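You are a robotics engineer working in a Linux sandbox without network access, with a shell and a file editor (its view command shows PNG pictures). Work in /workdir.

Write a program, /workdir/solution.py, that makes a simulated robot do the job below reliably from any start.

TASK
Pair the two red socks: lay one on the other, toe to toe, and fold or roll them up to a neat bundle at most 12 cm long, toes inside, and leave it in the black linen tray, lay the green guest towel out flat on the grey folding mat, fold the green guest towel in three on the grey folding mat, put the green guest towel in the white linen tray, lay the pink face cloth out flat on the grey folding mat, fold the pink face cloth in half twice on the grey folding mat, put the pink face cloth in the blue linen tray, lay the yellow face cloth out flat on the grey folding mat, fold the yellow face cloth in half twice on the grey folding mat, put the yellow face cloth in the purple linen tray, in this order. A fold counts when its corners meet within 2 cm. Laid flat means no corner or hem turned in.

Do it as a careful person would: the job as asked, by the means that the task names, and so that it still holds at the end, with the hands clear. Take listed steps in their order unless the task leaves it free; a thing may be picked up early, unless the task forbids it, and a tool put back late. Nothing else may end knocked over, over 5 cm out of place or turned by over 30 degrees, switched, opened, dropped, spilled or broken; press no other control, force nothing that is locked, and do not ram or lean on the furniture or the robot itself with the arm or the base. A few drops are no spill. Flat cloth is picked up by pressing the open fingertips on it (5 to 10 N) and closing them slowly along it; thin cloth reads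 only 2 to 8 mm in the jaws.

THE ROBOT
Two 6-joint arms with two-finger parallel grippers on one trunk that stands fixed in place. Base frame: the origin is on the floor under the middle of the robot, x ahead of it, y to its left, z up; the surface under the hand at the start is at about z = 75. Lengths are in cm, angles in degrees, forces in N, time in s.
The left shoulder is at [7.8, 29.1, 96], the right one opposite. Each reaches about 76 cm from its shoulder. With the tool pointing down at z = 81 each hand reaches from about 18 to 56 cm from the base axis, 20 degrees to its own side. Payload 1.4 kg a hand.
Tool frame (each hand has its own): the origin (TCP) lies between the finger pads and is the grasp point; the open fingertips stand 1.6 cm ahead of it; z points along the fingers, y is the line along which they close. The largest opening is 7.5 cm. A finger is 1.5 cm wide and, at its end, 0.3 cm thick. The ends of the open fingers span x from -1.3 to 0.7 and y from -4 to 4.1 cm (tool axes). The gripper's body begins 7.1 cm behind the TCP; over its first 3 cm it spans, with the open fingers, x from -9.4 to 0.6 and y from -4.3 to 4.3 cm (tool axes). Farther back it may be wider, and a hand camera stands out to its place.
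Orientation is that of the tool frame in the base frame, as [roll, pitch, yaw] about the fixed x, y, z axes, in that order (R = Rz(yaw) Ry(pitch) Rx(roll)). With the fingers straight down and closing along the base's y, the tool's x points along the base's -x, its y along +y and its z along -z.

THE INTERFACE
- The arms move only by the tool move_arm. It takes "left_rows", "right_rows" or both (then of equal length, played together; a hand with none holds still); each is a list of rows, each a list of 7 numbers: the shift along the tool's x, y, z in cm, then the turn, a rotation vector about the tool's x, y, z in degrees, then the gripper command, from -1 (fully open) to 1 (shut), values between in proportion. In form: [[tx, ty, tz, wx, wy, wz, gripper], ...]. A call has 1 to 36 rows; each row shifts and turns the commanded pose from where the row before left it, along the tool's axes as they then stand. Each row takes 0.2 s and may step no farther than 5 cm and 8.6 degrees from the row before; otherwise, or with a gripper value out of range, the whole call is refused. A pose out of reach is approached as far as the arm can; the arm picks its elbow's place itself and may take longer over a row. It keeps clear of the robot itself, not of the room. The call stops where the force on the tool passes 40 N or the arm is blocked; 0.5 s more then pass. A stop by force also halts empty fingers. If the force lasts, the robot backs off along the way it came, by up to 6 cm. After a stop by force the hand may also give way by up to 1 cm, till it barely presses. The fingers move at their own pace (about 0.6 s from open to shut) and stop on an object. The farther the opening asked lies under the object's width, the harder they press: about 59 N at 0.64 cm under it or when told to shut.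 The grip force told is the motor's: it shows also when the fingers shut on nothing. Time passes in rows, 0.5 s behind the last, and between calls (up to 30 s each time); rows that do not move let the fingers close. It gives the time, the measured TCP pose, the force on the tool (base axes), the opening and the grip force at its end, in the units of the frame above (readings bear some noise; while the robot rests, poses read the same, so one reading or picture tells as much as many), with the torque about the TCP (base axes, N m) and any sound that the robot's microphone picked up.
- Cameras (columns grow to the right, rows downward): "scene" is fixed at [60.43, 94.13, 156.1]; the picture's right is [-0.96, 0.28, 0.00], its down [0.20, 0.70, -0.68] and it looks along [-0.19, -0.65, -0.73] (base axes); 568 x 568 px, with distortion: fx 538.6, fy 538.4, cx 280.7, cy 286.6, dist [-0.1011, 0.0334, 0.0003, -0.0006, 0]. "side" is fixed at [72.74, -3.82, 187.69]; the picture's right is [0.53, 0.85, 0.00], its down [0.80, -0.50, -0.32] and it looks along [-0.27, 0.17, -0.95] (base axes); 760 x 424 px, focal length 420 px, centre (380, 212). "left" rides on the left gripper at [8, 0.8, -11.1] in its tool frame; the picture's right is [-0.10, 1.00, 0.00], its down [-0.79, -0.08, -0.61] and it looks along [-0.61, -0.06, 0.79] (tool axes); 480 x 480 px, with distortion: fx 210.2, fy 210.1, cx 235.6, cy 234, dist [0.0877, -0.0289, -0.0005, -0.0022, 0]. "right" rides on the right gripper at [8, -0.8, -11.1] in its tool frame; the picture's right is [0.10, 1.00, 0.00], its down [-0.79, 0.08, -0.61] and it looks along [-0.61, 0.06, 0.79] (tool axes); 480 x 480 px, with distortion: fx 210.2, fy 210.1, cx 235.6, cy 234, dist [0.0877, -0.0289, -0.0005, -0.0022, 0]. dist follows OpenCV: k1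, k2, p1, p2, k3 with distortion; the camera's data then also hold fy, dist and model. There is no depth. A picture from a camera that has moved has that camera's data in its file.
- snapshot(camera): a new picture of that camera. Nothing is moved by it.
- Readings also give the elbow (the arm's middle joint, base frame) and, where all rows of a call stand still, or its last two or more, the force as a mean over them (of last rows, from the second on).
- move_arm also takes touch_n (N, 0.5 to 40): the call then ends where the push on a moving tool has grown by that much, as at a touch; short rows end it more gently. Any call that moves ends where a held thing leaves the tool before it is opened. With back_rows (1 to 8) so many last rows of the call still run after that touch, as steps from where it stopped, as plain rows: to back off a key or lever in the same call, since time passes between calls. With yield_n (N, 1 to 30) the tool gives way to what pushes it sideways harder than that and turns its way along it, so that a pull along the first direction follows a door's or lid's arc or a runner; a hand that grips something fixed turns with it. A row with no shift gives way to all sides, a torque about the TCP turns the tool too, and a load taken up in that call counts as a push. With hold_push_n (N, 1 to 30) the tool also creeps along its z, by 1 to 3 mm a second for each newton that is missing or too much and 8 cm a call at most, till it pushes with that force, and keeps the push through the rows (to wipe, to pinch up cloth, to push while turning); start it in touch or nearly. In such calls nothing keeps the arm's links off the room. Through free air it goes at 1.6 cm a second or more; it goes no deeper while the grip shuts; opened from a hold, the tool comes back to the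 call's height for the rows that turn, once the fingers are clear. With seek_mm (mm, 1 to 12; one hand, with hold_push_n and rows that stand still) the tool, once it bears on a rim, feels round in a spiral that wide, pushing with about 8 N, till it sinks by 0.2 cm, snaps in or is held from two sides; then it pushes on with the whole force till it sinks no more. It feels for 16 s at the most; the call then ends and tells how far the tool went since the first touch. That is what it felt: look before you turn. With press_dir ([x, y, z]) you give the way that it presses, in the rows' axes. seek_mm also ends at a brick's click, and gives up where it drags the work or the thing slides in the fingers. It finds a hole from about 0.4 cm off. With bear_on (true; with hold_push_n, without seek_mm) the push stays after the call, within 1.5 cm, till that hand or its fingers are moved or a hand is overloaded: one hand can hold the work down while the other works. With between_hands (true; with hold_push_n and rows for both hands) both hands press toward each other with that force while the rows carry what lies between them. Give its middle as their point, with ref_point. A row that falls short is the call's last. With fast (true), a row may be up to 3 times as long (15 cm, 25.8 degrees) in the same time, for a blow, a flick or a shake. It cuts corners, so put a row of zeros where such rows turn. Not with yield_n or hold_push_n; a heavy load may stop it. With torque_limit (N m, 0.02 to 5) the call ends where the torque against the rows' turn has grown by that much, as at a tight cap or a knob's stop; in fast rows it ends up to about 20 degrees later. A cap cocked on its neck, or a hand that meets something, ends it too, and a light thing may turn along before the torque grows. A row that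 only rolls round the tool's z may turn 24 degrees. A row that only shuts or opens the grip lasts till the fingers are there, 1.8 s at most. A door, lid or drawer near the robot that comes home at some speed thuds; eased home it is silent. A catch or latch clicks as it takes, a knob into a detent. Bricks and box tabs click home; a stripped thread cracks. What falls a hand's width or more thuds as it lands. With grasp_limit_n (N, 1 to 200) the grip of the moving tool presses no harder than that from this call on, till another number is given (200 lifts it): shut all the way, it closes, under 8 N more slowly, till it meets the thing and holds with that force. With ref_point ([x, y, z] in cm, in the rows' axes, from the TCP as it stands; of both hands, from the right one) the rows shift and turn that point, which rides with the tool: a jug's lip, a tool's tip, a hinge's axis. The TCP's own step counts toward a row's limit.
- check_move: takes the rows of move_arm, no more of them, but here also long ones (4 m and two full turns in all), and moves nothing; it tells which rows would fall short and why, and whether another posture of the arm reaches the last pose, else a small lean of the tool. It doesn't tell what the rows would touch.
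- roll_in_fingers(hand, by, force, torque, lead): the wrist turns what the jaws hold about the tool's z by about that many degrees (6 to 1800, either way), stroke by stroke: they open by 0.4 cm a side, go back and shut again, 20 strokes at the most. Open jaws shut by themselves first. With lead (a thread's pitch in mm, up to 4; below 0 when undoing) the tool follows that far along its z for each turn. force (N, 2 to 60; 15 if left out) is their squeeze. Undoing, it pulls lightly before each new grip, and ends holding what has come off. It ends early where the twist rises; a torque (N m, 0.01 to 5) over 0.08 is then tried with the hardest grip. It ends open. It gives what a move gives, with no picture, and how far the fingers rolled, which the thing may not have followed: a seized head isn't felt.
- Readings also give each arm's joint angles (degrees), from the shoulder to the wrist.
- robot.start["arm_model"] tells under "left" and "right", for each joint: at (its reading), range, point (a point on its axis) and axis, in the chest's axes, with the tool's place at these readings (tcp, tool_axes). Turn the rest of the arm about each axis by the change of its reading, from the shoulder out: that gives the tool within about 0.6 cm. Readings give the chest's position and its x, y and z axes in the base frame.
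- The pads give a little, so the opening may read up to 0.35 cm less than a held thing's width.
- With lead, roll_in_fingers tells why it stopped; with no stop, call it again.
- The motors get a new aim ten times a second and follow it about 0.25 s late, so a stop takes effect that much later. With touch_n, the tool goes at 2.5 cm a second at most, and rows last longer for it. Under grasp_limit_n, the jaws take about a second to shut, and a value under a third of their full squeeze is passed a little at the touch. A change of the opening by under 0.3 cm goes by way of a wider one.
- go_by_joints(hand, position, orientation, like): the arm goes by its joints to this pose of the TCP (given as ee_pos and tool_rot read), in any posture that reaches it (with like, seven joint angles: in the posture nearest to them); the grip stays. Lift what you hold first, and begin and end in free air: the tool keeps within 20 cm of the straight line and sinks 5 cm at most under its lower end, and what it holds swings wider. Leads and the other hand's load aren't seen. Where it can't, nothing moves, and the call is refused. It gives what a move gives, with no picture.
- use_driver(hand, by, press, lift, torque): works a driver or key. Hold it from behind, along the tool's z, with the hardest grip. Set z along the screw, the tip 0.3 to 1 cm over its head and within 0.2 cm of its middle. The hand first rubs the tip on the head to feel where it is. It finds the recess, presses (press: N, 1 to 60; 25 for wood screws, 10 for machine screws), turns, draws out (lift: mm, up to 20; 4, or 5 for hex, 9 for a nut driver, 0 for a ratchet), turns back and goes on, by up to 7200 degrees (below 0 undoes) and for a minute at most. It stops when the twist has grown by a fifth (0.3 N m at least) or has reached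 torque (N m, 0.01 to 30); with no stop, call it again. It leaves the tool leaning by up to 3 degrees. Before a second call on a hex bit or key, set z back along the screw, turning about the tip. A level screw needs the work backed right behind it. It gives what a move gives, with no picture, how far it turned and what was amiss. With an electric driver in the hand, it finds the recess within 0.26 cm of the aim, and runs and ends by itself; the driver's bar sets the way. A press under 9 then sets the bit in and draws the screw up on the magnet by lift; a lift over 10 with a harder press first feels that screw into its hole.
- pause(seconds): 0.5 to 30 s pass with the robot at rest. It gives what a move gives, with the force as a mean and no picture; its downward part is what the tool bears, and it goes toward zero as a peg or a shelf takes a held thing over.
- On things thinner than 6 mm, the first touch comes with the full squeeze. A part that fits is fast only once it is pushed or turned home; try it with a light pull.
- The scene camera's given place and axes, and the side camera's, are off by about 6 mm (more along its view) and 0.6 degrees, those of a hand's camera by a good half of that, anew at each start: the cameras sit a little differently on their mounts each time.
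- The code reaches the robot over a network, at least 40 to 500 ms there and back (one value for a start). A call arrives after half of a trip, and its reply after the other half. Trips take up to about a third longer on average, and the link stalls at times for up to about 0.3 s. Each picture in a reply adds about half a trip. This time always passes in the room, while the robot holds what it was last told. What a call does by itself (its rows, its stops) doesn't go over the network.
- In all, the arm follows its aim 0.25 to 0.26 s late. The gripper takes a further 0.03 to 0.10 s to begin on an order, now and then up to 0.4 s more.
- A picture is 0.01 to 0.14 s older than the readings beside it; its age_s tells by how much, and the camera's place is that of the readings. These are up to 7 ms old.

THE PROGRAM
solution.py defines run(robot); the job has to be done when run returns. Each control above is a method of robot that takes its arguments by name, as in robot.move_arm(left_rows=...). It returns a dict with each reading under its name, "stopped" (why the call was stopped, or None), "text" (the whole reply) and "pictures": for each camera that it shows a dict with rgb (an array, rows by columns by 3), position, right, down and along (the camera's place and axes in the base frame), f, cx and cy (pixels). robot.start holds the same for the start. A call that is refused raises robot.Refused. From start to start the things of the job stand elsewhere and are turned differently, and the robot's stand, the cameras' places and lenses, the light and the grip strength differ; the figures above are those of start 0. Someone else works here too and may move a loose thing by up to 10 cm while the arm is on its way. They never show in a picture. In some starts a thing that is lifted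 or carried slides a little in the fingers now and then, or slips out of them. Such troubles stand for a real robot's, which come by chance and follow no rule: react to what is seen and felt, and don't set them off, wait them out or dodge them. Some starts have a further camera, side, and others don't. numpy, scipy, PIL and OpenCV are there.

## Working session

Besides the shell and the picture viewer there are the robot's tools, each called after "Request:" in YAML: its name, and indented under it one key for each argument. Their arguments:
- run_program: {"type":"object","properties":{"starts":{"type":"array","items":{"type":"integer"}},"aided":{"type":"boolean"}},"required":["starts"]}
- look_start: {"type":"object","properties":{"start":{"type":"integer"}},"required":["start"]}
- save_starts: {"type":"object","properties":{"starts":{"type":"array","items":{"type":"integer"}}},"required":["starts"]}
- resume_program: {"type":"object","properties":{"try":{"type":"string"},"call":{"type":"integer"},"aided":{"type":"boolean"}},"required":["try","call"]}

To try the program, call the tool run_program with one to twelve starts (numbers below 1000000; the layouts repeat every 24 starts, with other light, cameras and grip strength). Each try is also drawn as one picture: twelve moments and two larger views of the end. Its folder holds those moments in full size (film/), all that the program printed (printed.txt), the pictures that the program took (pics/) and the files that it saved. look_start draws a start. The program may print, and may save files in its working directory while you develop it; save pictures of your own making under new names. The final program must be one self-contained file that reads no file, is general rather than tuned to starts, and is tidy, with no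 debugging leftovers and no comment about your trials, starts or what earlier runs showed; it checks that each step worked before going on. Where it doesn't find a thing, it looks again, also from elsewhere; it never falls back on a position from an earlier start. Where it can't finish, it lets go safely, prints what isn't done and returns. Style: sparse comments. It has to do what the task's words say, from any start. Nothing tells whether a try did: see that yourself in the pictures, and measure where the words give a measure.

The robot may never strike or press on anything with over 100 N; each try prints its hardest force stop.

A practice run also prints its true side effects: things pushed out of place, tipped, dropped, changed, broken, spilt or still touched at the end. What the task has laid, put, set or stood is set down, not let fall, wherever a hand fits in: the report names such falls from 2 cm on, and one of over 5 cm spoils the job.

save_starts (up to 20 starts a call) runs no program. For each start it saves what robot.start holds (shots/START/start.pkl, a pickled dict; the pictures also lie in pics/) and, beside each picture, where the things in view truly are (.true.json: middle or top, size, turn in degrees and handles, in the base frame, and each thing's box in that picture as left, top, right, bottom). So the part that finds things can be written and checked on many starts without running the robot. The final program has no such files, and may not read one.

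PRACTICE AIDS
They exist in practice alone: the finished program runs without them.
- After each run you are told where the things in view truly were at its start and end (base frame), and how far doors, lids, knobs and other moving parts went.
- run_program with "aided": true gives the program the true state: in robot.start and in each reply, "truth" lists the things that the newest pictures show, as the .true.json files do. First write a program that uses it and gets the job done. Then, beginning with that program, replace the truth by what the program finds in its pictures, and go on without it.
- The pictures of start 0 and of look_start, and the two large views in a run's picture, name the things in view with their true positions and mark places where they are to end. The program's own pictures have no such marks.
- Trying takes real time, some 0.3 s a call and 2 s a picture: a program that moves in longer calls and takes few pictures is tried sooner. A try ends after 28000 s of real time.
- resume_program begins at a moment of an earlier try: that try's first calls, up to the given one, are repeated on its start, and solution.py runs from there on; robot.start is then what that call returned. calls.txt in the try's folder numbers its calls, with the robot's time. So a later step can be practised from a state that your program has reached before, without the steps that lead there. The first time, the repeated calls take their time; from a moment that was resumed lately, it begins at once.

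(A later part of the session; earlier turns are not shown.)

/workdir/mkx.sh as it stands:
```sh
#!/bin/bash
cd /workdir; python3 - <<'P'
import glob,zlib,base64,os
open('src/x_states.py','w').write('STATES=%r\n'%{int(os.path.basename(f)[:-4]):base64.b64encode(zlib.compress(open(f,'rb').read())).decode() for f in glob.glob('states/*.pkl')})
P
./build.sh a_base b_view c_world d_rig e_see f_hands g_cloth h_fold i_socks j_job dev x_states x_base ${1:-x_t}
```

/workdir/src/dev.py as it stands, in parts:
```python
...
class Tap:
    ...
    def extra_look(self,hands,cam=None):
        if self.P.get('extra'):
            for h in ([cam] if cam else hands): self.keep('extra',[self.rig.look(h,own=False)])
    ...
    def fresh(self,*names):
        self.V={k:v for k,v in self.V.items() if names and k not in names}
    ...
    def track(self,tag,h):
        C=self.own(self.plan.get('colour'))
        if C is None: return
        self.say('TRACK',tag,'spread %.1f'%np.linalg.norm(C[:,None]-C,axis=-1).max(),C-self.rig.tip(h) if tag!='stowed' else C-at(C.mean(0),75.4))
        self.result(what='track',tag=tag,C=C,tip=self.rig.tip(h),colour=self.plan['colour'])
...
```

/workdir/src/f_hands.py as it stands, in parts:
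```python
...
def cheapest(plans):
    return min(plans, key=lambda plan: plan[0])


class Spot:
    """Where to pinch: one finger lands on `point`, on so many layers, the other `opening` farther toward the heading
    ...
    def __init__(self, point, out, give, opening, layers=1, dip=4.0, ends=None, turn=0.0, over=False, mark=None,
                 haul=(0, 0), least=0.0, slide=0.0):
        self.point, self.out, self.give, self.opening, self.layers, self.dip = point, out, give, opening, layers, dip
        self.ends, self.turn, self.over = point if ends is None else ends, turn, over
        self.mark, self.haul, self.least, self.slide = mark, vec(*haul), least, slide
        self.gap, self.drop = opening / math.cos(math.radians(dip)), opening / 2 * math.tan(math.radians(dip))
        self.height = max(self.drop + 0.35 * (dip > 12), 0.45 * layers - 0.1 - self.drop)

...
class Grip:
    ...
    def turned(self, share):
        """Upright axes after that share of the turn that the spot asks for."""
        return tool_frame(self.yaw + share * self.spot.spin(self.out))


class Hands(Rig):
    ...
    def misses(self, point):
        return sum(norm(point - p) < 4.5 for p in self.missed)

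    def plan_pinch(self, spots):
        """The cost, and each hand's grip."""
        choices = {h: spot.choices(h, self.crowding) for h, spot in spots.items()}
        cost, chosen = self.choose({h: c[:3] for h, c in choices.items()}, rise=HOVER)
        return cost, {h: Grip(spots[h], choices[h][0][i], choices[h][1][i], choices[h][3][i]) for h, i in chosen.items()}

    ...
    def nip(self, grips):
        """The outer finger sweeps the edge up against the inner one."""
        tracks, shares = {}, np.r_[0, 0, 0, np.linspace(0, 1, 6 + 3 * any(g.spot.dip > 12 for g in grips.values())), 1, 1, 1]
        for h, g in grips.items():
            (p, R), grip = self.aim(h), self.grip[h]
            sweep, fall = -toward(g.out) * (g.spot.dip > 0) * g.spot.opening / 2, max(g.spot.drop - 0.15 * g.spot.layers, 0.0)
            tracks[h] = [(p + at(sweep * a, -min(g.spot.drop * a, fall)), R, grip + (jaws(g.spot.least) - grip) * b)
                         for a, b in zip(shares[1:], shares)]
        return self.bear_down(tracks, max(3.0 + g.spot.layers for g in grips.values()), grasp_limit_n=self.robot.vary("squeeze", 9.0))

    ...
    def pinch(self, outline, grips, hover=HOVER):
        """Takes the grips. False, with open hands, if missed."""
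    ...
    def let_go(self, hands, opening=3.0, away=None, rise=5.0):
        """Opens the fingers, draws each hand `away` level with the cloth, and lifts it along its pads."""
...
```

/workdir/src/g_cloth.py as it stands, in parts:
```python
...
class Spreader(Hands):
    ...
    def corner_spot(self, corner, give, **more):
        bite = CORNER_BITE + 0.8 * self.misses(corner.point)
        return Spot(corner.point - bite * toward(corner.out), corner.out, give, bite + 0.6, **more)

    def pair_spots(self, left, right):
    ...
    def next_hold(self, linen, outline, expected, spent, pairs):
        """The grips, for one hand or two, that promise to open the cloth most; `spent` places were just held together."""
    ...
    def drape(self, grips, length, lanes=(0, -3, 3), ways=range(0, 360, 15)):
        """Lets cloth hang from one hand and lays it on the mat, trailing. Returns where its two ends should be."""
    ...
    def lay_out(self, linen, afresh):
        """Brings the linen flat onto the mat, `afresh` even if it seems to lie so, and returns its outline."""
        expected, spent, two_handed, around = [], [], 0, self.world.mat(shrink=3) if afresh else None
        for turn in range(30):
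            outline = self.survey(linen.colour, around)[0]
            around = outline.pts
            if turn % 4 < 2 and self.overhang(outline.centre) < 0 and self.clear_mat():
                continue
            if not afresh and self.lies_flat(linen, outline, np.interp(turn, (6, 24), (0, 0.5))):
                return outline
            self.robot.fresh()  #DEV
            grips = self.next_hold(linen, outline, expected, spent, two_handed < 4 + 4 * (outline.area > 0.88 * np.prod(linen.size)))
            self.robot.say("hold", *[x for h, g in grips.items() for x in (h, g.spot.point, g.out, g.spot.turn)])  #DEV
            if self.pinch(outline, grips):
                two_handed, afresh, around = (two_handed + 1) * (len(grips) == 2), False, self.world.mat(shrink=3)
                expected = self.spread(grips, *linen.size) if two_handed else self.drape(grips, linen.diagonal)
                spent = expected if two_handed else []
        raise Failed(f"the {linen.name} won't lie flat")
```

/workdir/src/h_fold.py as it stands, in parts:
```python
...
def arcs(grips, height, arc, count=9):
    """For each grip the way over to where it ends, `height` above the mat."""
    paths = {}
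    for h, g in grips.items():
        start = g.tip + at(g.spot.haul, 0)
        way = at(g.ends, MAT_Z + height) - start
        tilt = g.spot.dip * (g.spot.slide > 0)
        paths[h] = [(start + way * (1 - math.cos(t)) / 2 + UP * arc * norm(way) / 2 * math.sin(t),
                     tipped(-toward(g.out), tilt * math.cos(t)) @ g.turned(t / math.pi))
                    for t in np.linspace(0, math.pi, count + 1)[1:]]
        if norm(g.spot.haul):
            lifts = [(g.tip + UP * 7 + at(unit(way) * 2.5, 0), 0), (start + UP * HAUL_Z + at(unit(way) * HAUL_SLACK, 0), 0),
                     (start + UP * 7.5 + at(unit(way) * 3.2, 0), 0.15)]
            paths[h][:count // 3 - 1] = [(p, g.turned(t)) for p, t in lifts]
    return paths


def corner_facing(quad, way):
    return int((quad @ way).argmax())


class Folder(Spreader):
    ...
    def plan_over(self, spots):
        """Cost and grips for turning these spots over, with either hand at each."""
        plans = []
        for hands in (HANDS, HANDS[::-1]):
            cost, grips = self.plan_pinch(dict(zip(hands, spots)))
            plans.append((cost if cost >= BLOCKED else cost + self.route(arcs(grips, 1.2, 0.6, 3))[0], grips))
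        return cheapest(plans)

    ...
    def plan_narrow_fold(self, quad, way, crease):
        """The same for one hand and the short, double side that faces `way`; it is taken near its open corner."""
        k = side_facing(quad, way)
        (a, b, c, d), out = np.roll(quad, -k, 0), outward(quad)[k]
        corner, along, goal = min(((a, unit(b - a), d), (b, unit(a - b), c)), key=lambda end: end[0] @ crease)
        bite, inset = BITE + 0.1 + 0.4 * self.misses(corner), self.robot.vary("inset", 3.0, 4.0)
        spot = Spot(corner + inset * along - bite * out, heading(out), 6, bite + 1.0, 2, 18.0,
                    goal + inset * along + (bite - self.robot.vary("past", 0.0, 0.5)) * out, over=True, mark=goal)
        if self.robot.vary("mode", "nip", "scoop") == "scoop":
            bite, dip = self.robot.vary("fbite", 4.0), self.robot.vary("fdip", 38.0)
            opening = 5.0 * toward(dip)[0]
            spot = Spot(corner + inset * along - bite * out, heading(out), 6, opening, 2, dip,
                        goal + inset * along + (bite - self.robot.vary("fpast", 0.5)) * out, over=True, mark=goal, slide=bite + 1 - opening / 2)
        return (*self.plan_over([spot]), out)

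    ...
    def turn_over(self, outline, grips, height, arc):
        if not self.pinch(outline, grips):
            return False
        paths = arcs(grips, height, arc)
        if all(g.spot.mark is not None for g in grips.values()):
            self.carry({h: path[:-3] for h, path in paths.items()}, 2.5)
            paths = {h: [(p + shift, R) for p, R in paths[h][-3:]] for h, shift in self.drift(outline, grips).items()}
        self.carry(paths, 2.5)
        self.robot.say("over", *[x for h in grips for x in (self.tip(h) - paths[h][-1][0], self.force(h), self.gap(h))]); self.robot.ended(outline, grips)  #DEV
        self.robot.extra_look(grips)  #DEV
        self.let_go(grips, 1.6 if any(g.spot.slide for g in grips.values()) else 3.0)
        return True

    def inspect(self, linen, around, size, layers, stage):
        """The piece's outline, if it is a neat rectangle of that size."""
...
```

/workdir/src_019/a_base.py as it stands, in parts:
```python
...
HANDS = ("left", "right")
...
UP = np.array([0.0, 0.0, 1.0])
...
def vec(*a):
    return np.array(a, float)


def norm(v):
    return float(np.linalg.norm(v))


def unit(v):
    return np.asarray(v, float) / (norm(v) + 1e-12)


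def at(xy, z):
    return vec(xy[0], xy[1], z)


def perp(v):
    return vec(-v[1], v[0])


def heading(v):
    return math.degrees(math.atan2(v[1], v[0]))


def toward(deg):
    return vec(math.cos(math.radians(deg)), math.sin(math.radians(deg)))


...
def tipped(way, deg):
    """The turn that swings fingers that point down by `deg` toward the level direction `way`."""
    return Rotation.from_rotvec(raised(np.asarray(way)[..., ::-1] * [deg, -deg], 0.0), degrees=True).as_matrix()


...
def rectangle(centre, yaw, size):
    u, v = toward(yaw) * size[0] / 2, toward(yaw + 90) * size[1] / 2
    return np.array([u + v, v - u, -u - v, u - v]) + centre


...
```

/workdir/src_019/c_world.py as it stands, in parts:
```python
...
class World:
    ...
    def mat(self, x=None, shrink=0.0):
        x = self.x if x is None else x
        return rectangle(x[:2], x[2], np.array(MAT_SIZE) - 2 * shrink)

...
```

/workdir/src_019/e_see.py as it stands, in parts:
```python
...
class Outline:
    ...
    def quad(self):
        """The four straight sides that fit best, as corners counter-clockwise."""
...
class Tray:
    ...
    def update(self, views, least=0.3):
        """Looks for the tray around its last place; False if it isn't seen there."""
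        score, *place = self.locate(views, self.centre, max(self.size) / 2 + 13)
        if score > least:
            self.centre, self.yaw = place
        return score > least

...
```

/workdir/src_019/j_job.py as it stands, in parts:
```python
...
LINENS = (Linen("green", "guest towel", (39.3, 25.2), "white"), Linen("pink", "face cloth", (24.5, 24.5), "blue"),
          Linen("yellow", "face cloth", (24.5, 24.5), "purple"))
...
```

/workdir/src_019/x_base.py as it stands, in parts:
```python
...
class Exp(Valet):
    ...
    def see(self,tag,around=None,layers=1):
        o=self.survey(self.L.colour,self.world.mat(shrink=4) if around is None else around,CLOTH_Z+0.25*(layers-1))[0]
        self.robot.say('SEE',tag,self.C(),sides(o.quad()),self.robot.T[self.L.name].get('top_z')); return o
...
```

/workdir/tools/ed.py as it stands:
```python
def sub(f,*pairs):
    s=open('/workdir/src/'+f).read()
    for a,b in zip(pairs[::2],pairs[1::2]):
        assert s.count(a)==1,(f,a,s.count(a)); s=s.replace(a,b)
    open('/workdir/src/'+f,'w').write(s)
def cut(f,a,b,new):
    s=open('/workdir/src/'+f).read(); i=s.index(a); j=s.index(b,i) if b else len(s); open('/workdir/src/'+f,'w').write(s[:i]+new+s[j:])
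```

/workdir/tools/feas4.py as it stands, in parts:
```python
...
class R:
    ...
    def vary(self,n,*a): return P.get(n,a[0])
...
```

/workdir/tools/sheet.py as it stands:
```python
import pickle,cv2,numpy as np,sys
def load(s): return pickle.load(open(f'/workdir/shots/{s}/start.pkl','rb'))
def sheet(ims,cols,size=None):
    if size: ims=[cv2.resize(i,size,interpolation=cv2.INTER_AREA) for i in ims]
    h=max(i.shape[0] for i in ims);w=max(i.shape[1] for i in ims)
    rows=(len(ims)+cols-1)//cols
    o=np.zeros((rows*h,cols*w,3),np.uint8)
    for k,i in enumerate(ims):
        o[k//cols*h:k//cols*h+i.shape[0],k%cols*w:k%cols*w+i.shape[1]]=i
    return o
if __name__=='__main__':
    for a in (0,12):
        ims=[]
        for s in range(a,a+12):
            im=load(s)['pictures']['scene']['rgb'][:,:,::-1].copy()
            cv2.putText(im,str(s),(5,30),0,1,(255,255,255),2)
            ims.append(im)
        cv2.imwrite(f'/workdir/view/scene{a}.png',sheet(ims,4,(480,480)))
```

Request:
resume_program:
  try: "024_start74"
  call: 108
  aided: false

```text
start 74: the program ran to its end; ended at 272 s after 15 calls; force stops 0; side effects: none; picture: runs/026_start74/film.png
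truly, at the start (base frame, cm): linen sock top [67.1, 10.3, 75.4], turned 88.0 degrees; red sock middle [27.5, -12.9, 75.7], its own corners (two of the hem, then the upper outer ends) [[19.4, -25.0, 75.8], [33.5, -15.7, 75.8], [31.9, 1.7, 75.8], [26.3, 0.8, 76.0]], the middle of its top edge [26.2, -15.4, 75.4], 100% lying open; red sock middle [43.4, -18.3, 75.7], its own corners (two of the hem, then the upper outer ends) [[37.3, -31.5, 75.8], [49.8, -20.1, 75.8], [45.4, -3.2, 75.9], [40.0, -4.9, 76.0]], the middle of its top edge [42.5, -21.0, 75.4], 100% lying open; green guest towel middle [61.5, -11.6, 77.9], its own corners [[62.5, -4.4, 75.3], [69.8, -11.3, 75.8], [54.2, -22.8, 75.4], [65.0, -6.0, 80.0]], 21% lying open; grey folding mat top [34.0, -17.8, 75.3], turned 90.0 degrees; linen towel top [33.0, 13.7, 75.4], turned -90.0 degrees; pink face cloth middle [41.8, -49.9, 77.0], its own corners [[34.6, -44.4, 76.1], [39.0, -52.0, 75.3], [37.7, -60.7, 75.3], [37.8, -42.9, 76.4]], 30% lying open; linen pink top [26.0, 31.4, 75.4], turned -90.0 degrees; yellow face cloth middle [59.5, -39.8, 76.9], its own corners [[67.6, -33.7, 77.5], [67.4, -42.6, 76.5], [61.3, -52.6, 76.8], [58.9, -31.2, 75.3]], 32% lying open; linen yellow top [45.2, 31.9, 75.4], turned -87.0 degrees; white linen tray middle [33.0, 13.7, 76.5], turned -90.0 degrees; blue linen tray middle [26.0, 31.4, 76.5], turned -90.0 degrees; purple linen tray middle [45.2, 31.9, 76.5], turned -87.0 degrees
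truly, at the end (base frame, cm): linen sock top [67.1, 10.3, 75.4], turned 88.0 degrees; red sock middle [68.2, 10.3, 76.9], its own corners (two of the hem, then the upper outer ends) [[70.8, 8.1, 77.5], [64.6, 14.7, 76.1], [69.5, 13.6, 75.6], [68.9, 8.0, 75.5]], the middle of its top edge [63.2, 8.4, 77.3], 43% lying open; red sock middle [68.4, 9.8, 76.9], its own corners (two of the hem, then the upper outer ends) [[70.0, 9.1, 76.5], [63.5, 14.0, 77.0], [68.3, 12.4, 75.6], [67.6, 7.2, 75.5]], the middle of its top edge [64.3, 8.2, 75.9], 33% lying open; green guest towel middle [61.5, -11.6, 77.9], its own corners [[62.5, -4.4, 75.3], [69.8, -11.3, 75.8], [54.2, -22.8, 75.4], [65.0, -6.0, 80.0]], 21% lying open; grey folding mat top [34.0, -17.8, 75.3], turned 90.0 degrees; linen towel top [33.0, 13.7, 75.4], turned -90.0 degrees; pink face cloth middle [41.5, -49.8, 77.0], its own corners [[34.6, -44.5, 76.1], [39.0, -52.0, 75.3], [37.8, -60.9, 75.2], [37.3, -42.1, 75.3]], 31% lying open; linen pink top [26.0, 31.4, 75.4], turned -90.0 degrees; yellow face cloth middle [29.6, -12.0, 76.6], its own corners [[24.8, -5.8, 77.1], [25.9, -7.6, 77.7], [23.7, -6.9, 75.6], [24.0, -5.4, 77.1]], 28% lying open; linen yellow top [45.2, 31.9, 75.4], turned -87.0 degrees; address label middle [37.5, 48.0, 82.5], turned -90.0 degrees; label feeder middle [40.1, 48.0, 78.7], turned -90.0 degrees; blue linen tray middle [26.0, 31.4, 76.5], turned -90.0 degrees; red tape gun middle [35.4, 62.9, 77.9], turned 2.0 degrees; white linen tray middle [33.0, 13.7, 76.5], turned -90.0 degrees; purple linen tray middle [45.2, 31.9, 76.5], turned -87.0 degrees
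truly, parts that move: brown carton right bottom flap turns from 90 (shut) to 0 (open) degrees: -0 at the start, -0 to -0 on the way, -0 at the end
```

```bash
cd /workdir; cat runs/026_start74/say.txt | cut -c1-230; ls runs/026_start74/v
```

```text
[#2 250/4] NOTE again True [11.1,25.8,12.0,24.7] misfit 1.45 off 1.29 err None None None None
[#2 250/4] PLAN quarter 0.24 ['right'] [0.1,-1.0] {'past': 0.0,'fbite': 4.0,'fdip': 38.0,'fpast': 0.5}
[#4 254/11] close right [0.0,-0.1] 0.029999999329447746 yaw/lean 4.01 38.54
[#5 256/14] down [27.2,-29.9,77.5] [1.8,-2.4,8.2]
[#6 258/22] slid [-0.3,2.9,0.3] [0.1,-1.3,2.0]
[#8 263/40] shut [27.1,-26.9,77.4] [-0.2,-0.2,0.3] 1.32 7.5
[#10 266/50] drift right [0.1,-0.1] 0.029999999329447746 0.93
[#11 267/55] over [0.2,0.1,0.4] [-1.7,-1.0,0.9] 1.31
[#15 272/68] NOTE quarter True [13.6,11.7,11.7,13.0] misfit 0.85 off 1.38 err None None None None
001_yellow.pkl
002_close.pkl
003_extra.pkl
004_drift.pkl
005_extra.pkl
006_yellow.pkl
```

```bash
cd /workdir && PLAIN=1 python3 tools/vs.py 3 440 '026_start74/v/*'
```

```text
6
```

View /workdir/view/a.png

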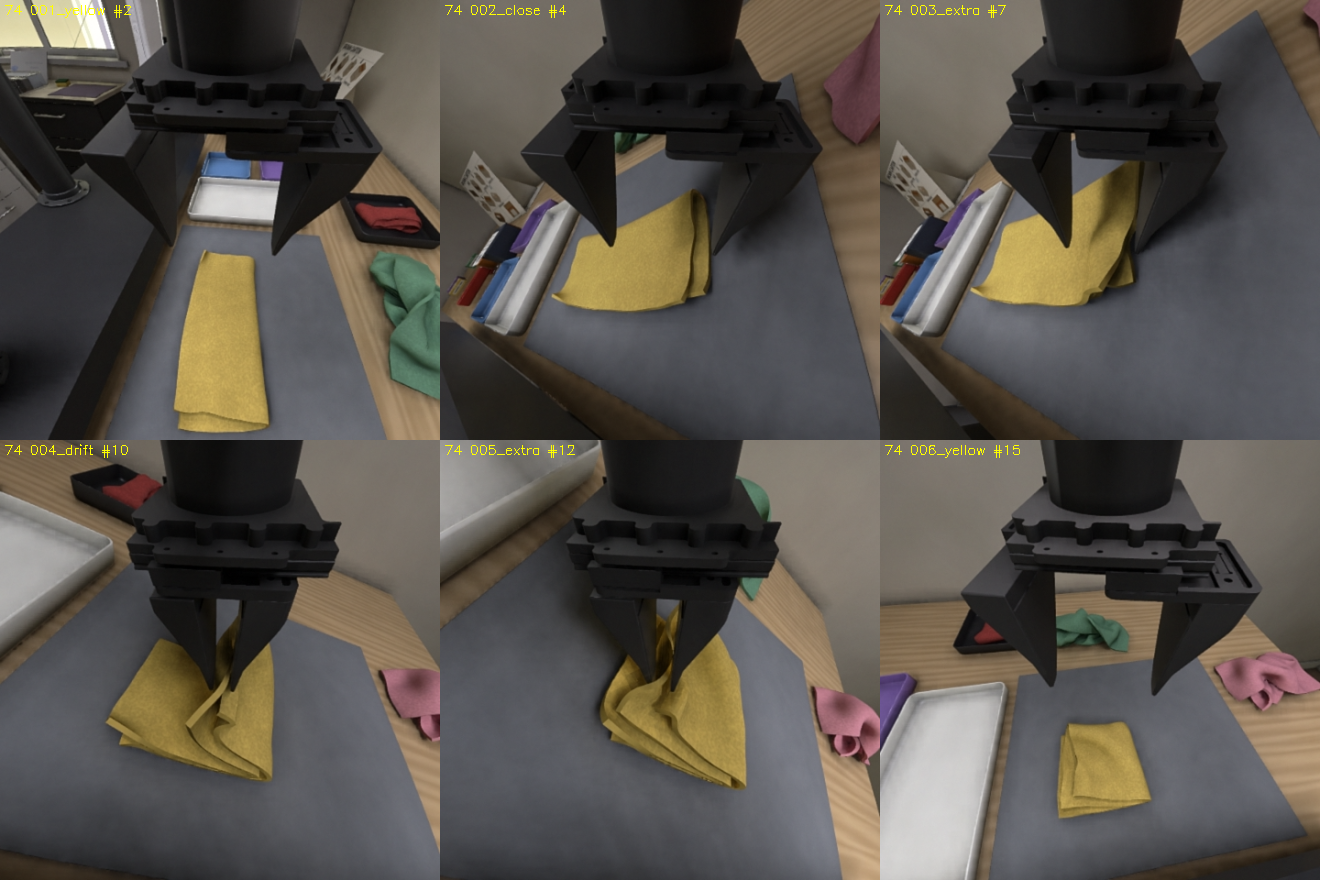

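```bash
cd /workdir && cat > /tmp/e.py <<'P'
import sys; sys.path.insert(0,'tools')
from ed import *
sub('f_hands.py','''least=0.0, slide=0.0):''','''least=0.0, slide=0.0, push=None):''',
'''self.slide = mark, vec(*haul), least, slide''','''self.slide = mark, vec(*haul), least, slide
        self.push = push or 3.0 + layers''',
'''max(3.0 + g.spot.layers for g in grips.values())''','''max(g.spot.push for g in grips.values())''')
cut('h_fold.py','''        if self.robot.vary("mode", "nip", "scoop")''','''        return (*self.plan_over([spot]), out)''','')
sub('h_fold.py','''        tilt = g.spot.dip * (g.spot.slide > 0)
        paths[h] = [(start + way * (1 - math.cos(t)) / 2 + UP * arc * norm(way) / 2 * math.sin(t),
                     tipped(-toward(g.out), tilt * math.cos(t)) @ g.turned(t / math.pi))
''','''        paths[h] = [(start + way * (1 - math.cos(t)) / 2 + UP * arc * norm(way) / 2 * math.sin(t), g.turned(t / math.pi))
''','''self.let_go(grips, 1.6 if any(g.spot.slide for g in grips.values()) else 3.0)''','self.let_go(grips, 3.0)')
P
python3 /tmp/e.py
cat > src/x_t.py <<'P'
OPT={27:dict(push=2.0,op=3.0,inside=4.5),}
def trial(f,tap):
    run=int(os.getcwd().split('/')[-1][:3]); tap.use_oracle=6; tap.P.update(corners=0,extra=1); tap.P.update(OPT[run]); f.L=LINENS[2]; P=tap.P
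    size=np.divide(f.L.size,2); o=f.inspect(f.L,rectangle(vec(29,-12),0,(13,13)),size,4,'again'); tap.plan['colour']='yellow'
    q=o.quad(); c=q[corner_facing(q,toward(135))]; out=unit(c-q.mean(0))
    spot=Spot(c-out*P['inside']-perp(out)*P['op']/2,heading(out)+90,20,P['op'],4,0.0,push=P['push'])
    cost,grips=cheapest([f.plan_pinch({h:spot}) for h in HANDS])
    ok=f.pinch(o,grips); tap.track('shut',*grips); tap.extra_look(grips)
    if ok: f.drape(grips,f.L.diagonal)
    f.see('after')
P
./mkx.sh
```

```text
(no output)
```

Request:
resume_program:
  try: "024_start74"
  call: 118
  aided: true

```text
start 74: the program ran to its end; ended at 294 s after 13 calls; force stops 0; side effects: none; picture: runs/027_start74/film.png
truly, at the start (base frame, cm): linen sock top [67.1, 10.3, 75.4], turned 88.0 degrees; red sock middle [27.5, -12.9, 75.7], its own corners (two of the hem, then the upper outer ends) [[19.4, -25.0, 75.8], [33.5, -15.7, 75.8], [31.9, 1.7, 75.8], [26.3, 0.8, 76.0]], the middle of its top edge [26.2, -15.4, 75.4], 100% lying open; red sock middle [43.4, -18.3, 75.7], its own corners (two of the hem, then the upper outer ends) [[37.3, -31.5, 75.8], [49.8, -20.1, 75.8], [45.4, -3.2, 75.9], [40.0, -4.9, 76.0]], the middle of its top edge [42.5, -21.0, 75.4], 100% lying open; green guest towel middle [61.5, -11.6, 77.9], its own corners [[62.5, -4.4, 75.3], [69.8, -11.3, 75.8], [54.2, -22.8, 75.4], [65.0, -6.0, 80.0]], 21% lying open; grey folding mat top [34.0, -17.8, 75.3], turned 90.0 degrees; linen towel top [33.0, 13.7, 75.4], turned -90.0 degrees; pink face cloth middle [41.8, -49.9, 77.0], its own corners [[34.6, -44.4, 76.1], [39.0, -52.0, 75.3], [37.7, -60.7, 75.3], [37.8, -42.9, 76.4]], 30% lying open; linen pink top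 [26.0, 31.4, 75.4], turned -90.0 degrees; yellow face cloth middle [59.5, -39.8, 76.9], its own corners [[67.6, -33.7, 77.5], [67.4, -42.6, 76.5], [61.3, -52.6, 76.8], [58.9, -31.2, 75.3]], 32% lying open; linen yellow top [45.2, 31.9, 75.4], turned -87.0 degrees; white linen tray middle [33.0, 13.7, 76.5], turned -90.0 degrees; blue linen tray middle [26.0, 31.4, 76.5], turned -90.0 degrees; purple linen tray middle [45.2, 31.9, 76.5], turned -87.0 degrees
truly, at the end (base frame, cm): linen sock top [67.1, 10.3, 75.4], turned 88.0 degrees; red sock middle [68.2, 10.3, 76.9], its own corners (two of the hem, then the upper outer ends) [[70.8, 8.1, 77.5], [64.6, 14.7, 76.1], [69.5, 13.6, 75.6], [68.9, 8.0, 75.5]], the middle of its top edge [63.2, 8.4, 77.3], 43% lying open; red sock middle [68.4, 9.8, 76.9], its own corners (two of the hem, then the upper outer ends) [[70.0, 9.1, 76.5], [63.5, 14.0, 77.0], [68.3, 12.4, 75.6], [67.6, 7.2, 75.5]], the middle of its top edge [64.3, 8.2, 75.9], 33% lying open; green guest towel middle [61.5, -11.6, 77.9], its own corners [[62.5, -4.4, 75.3], [69.8, -11.3, 75.8], [54.2, -22.8, 75.4], [65.0, -6.0, 80.0]], 21% lying open; grey folding mat top [34.0, -17.8, 75.3], turned 90.0 degrees; linen towel top [33.0, 13.7, 75.4], turned -90.0 degrees; pink face cloth middle [41.5, -49.8, 77.0], its own corners [[34.6, -44.5, 76.1], [39.0, -52.0, 75.3], [37.8, -60.9, 75.2], [37.3, -42.1, 75.3]], 31% lying open; linen pink top [26.0, 31.4, 75.4], turned -90.0 degrees; yellow face cloth middle [40.8, -7.3, 76.4], its own corners [[43.6, 4.3, 76.0], [44.0, 3.7, 77.5], [28.9, -13.2, 75.7], [30.5, -5.0, 75.6]], 43% lying open; linen yellow top [45.2, 31.9, 75.4], turned -87.0 degrees; address label middle [37.5, 48.0, 82.5], turned -90.0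 degrees; label feeder middle [40.1, 48.0, 78.7], turned -90.0 degrees; blue linen tray middle [26.0, 31.4, 76.5], turned -90.0 degrees; red tape gun middle [35.4, 62.9, 77.9], turned 2.0 degrees; white linen tray middle [33.0, 13.7, 76.5], turned -90.0 degrees; purple linen tray middle [45.2, 31.9, 76.5], turned -87.0 degrees
truly, parts that move: brown carton right bottom flap turns from 90 (shut) to 0 (open) degrees: -0 at the start, -0 to -0 on the way, -0 at the end
```

```bash
cd /workdir; cat runs/027_start74/say.txt | cut -c1-230; ls runs/027_start74/v
```

```text
[#2 268/2] NOTE again True [13.0,11.9,12.2,13.2] misfit 0.7 off 0.99 err None 0.27 79.9 [[23.7,-5.2,76.9],[23.8,-6.5,78.1],[22.5,-7.1,75.6],[22.9,-5.7,76.9]]
[#4 273/8] close left [0.1,-0.1] 0.0 yaw/lean -47.76 0.0
[#5 275/11] down [26.0,-8.8,77.2] [0.0,-0.8,3.0]
[#6 280/29] shut [26.0,-8.8,77.2] [0.1,-0.4,3.1] 1.33 6.5
[#6 280/29] TRACK shut spread 3.7 [[-2.1,3.2,1.4],[-2.3,1.6,1.6],[-3.7,1.7,-1.6],[-2.9,3.1,0.1]]
[#13 294/66] SEE after [[42.5,4.0,76.0],[42.9,3.4,77.5],[27.8,-13.5,75.7],[29.4,-5.3,75.6]] [24.3,13.4,20.4,13.6] 78.7
001_yellow.pkl
002_close.pkl
003_extra.pkl
004_yellow.pkl
```

```bash
cd /workdir && cat > /tmp/e.py <<'P'
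import sys; sys.path.insert(0,'tools')
from ed import *
sub('f_hands.py','''            sweep, fall = -toward(g.out) * (g.spot.dip > 0) * g.spot.opening / 2, max(g.spot.drop - 0.15 * g.spot.layers, 0.0)
            tracks[h] = [(p + at(sweep * a, -min(g.spot.drop * a, fall)), R,''','''            sweep, fall = -toward(g.out) * (g.spot.dip != 0) * g.spot.opening / 2, max(g.spot.drop - 0.15 * g.spot.layers, 0.0)
            tracks[h] = [(p + at(sweep * a, -min(abs(g.spot.drop) * a, fall)), R,''')
sub('g_cloth.py','''        return Spot(corner.point - bite * toward(corner.out), corner.out, give, bite + 0.6, **more)
''','''        if self.stacked:
            # with the outer finger clear of the mat only the top layer is swept up
            more.update(layers=2, dip=self.robot.vary("pdip", -3.0) + 5 * self.misses(corner.point), push=3.0)
        return Spot(corner.point - bite * toward(corner.out), corner.out, give, bite + 0.6, **more)
''','''            self.robot.fresh()  #DEV
            grips = self.next_hold(''','''            self.robot.fresh()  #DEV
            self.stacked = folded and outline.area < 0.62 * np.prod(linen.size)
            grips = self.next_hold(''','''        expected, spent, two_handed, around = [], [], 0, self.world.mat(shrink=3) if afresh else None
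''','''        expected, spent, two_handed, folded, around = [], [], 0, afresh, self.world.mat(shrink=3) if afresh else None
''')
P
python3 /tmp/e.py
cat > src/x_t.py <<'P'
OPT={28:dict(pdip=-3.0),}
def trial(f,tap):
    run=int(os.getcwd().split('/')[-1][:3]); tap.use_oracle=6; tap.P.update(corners=0,extra=0); tap.P.update(OPT[run]); f.L=LINENS[2]; P=tap.P; tap.cap=700
    size=np.divide(f.L.size,2); o=f.inspect(f.L,rectangle(vec(29,-12),0,(13,13)),size,4,'again'); tap.plan['colour']='yellow'
    q=o.quad(); c=q[corner_facing(q,toward(135))]; out=unit(c-q.mean(0))
    spot=Spot(c-out*3.6,heading(out),30,4.2,4,P['pdip']-3,push=3.0)
    cost,grips=cheapest([f.plan_pinch({h:spot}) for h in HANDS])
    ok=f.pinch(o,grips); tap.track('shut',*grips)
    if ok: f.drape(grips,f.L.diagonal)
    f.lay_out(f.L,True)
P
./mkx.sh
```

```text
(no output)
```

Request:
resume_program:
  try: "024_start74"
  call: 118
  aided: true

```text
start 74: the program ran to its end; ended at 429 s after 64 calls; force stops 0; side effects: none; picture: runs/028_start74/film.png
truly, at the start (base frame, cm): linen sock top [67.1, 10.3, 75.4], turned 88.0 degrees; red sock middle [27.5, -12.9, 75.7], its own corners (two of the hem, then the upper outer ends) [[19.4, -25.0, 75.8], [33.5, -15.7, 75.8], [31.9, 1.7, 75.8], [26.3, 0.8, 76.0]], the middle of its top edge [26.2, -15.4, 75.4], 100% lying open; red sock middle [43.4, -18.3, 75.7], its own corners (two of the hem, then the upper outer ends) [[37.3, -31.5, 75.8], [49.8, -20.1, 75.8], [45.4, -3.2, 75.9], [40.0, -4.9, 76.0]], the middle of its top edge [42.5, -21.0, 75.4], 100% lying open; green guest towel middle [61.5, -11.6, 77.9], its own corners [[62.5, -4.4, 75.3], [69.8, -11.3, 75.8], [54.2, -22.8, 75.4], [65.0, -6.0,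 80.0]], 21% lying open; grey folding mat top [34.0, -17.8, 75.3], turned 90.0 degrees; linen towel top [33.0, 13.7, 75.4], turned -90.0 degrees; pink face cloth middle [41.8, -49.9, 77.0], its own corners [[34.6, -44.4, 76.1], [39.0, -52.0, 75.3], [37.7, -60.7, 75.3], [37.8, -42.9, 76.4]], 30% lying open; linen pink top [26.0, 31.4, 75.4], turned -90.0 degrees; yellow face cloth middle [59.5, -39.8, 76.9], its own corners [[67.6, -33.7, 77.5], [67.4, -42.6, 76.5], [61.3, -52.6, 76.8], [58.9, -31.2, 75.3]], 32% lying open; linen yellow top [45.2, 31.9, 75.4], turned -87.0 degrees; white linen tray middle [33.0, 13.7, 76.5], turned -90.0 degrees; blue linen tray middle [26.0, 31.4, 76.5], turned -90.0 degrees; purple linen tray middle [45.2, 31.9, 76.5], turned -87.0 degrees
truly, at the end (base frame, cm): linen sock top [67.1, 10.3, 75.4], turned 88.0 degrees; red sock middle [68.2, 10.3, 76.9], its own corners (two of the hem, then the upper outer ends) [[70.8, 8.1, 77.5], [64.6, 14.7, 76.1], [69.5, 13.6, 75.6], [68.9, 8.0, 75.5]], the middle of its top edge [63.2, 8.4, 77.3], 43% lying open; red sock middle [68.4, 9.8, 76.9], its own corners (two of the hem, then the upper outer ends) [[70.0, 9.1, 76.5], [63.5, 14.0, 77.0], [68.3, 12.4, 75.6], [67.6, 7.2, 75.5]], the middle of its top edge [64.3, 8.2, 75.9], 33% lying open; green guest towel middle [61.5, -11.6, 77.9], its own corners [[62.5, -4.4, 75.3], [69.8, -11.3, 75.8], [54.2, -22.8, 75.4], [65.0, -6.0, 80.0]], 21% lying open; grey folding mat top [34.0, -17.8, 75.3], turned 90.0 degrees; linen towel top [33.0, 13.7, 75.4], turned -90.0 degrees; pink face cloth middle [41.5, -49.8, 77.0], its own corners [[34.6, -44.5, 76.1], [39.0, -52.0, 75.3], [37.8, -60.9, 75.2], [37.3, -42.1, 75.3]], 31% lying open; linen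 pink top [26.0, 31.4, 75.4], turned -90.0 degrees; yellow face cloth middle [36.1, -19.2, 75.6], its own corners [[48.3, -31.6, 76.2], [24.1, -30.9, 76.5], [24.1, -7.4, 76.7], [47.5, -6.8, 75.6]], 99% lying open; linen yellow top [45.2, 31.9, 75.4], turned -87.0 degrees; address label middle [37.5, 48.0, 82.5], turned -90.0 degrees; blue linen tray middle [26.0, 31.4, 76.5], turned -90.0 degrees; label feeder middle [40.1, 48.0, 78.7], turned -90.0 degrees; red tape gun middle [35.4, 62.9, 77.9], turned 2.0 degrees; brown carton right bottom flap middle [25.8, 79.5, 75.4], turned to -0.0 degrees (shut 90.0, open 0.0); purple linen tray middle [45.2, 31.9, 76.5], turned -87.0 degrees
truly, parts that move: brown carton right bottom flap turns from 90 (shut) to 0 (open) degrees: -0 at the start, -0 to -0 on the way, -0 at the end
```

```bash
cd /workdir; grep -v "close\|down\|cand" runs/028_start74/say.txt | cut -c1-200; TOP=22 python3 tools/vs.py 5 280 '028_start74/v/*yellow*'
```

```text
[#2 268/3] NOTE again True [13.0,11.9,12.2,13.2] misfit 0.7 off 0.99 err None 0.27 79.9 [[23.7,-5.2,76.9],[23.8,-6.5,78.1],[22.5,-7.1,75.6],[22.9,-5.7,76.9]]
[#6 277/31] shut [25.0,-7.5,77.0] [0.8,-0.2,4.2] 0.55 11.0
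[#6 277/31] TRACK shut spread 3.4 [[0.4,0.3,-0.6],[-0.1,-0.4,0.4],[-2.8,0.6,-1.4],[-1.7,1.5,0.7]]
[#12 290/68] hold left [27.6,-17.4] 47.77 -132.77 right [38.7,-33.0] 361.19 63.81
[#18 305/109] shut [27.9,-17.7,76.5] [-0.4,0.5,3.3] 0.53 11.8 [38.4,-32.9,76.3] [-1.0,-0.1,3.6] 0.63 6.1
[#20 312/143] taut 18.45 0.52 0.54
[#24 325/184] NOTE flat None [25.0,13.8,22.5,14.1] misfit 1.73 off 10.67 err None 0.56 77.7 [[32.7,-31.4,76.1],[35.5,-30.6,75.6],[38.0,-7.3,75.6],[31.4,-7.3,75.6]]
[#24 325/185] hold left [35.9,-9.7] 48.77 -103.77 right [33.7,-27.9] 340.0 105.0
[#29 339/222] shut [36.4,-9.6,76.0] [-0.9,2.0,3.4] 0.01 12.2 [33.9,-28.0,76.4] [-0.2,-0.3,3.4] 0.26 12.7
[#32 346/239] NOTE flat None [25.0,13.0,22.9,14.8] misfit 1.5 off 11.53 err None 0.56 77.9 [[32.7,-31.2,76.1],[35.2,-30.5,75.6],[38.6,-7.3,75.6],[32.2,-7.0,75.6]]
[#32 346/240] hold left [26.3,-8.9] 131.61 -6.61 right [25.7,-28.7] 225.0 10.0
[#37 357/273] shut [26.7,-9.4,76.2] [-0.2,0.0,4.0] 0.67 8.9 [25.6,-28.7,76.4] [1.5,-0.4,4.0] 0.81 5.6
[#39 363/300] taut 20.87 0.6 0.52
[#43 375/332] NOTE flat None [13.0,24.7,12.7,24.5] misfit 0.53 off 11.8 err None 0.55 76.9 [[34.1,-31.3,75.9],[36.4,-30.7,76.0],[36.4,-6.3,75.6],[32.4,-6.7,75.6]]
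[#43 375/332] hold left [34.2,-8.8] 408.35 -103.35 right [34.3,-28.9] 339.72 95.28
[#48 388/360] shut [34.6,-9.1,76.0] [-0.2,1.0,4.1] 0.03 18.5 [34.1,-28.9,76.3] [-1.3,-0.2,4.0] 0.49 10.2
[#51 394/373] NOTE flat None [13.3,24.9,12.5,24.2] misfit 0.37 off 11.97 err None 0.55 77.1 [[34.5,-31.0,75.9],[36.6,-30.5,76.3],[36.5,-6.6,75.6],[32.4,-6.9,75.6]]
[#51 394/373] hold left [33.6,-9.4] 414.85 -99.85 right [34.3,-28.8] 334.99 100.01
[#56 408/405] shut [33.6,-9.7,76.0] [0.3,0.1,3.3] 0.48 8.8 [34.4,-28.7,76.4] [-1.0,-0.4,4.4] 0.52 11.5
[#58 414/423] taut 18.92 0.45 0.51
[#64 428/461] NOTE flat None [23.8,24.2,24.2,23.4] misfit 0.48 off 1.15 err None 0.99 76.7 [[47.2,-31.9,76.2],[23.0,-31.2,76.5],[23.0,-7.7,76.7],[46.4,-7.1,75.6]]
7
```

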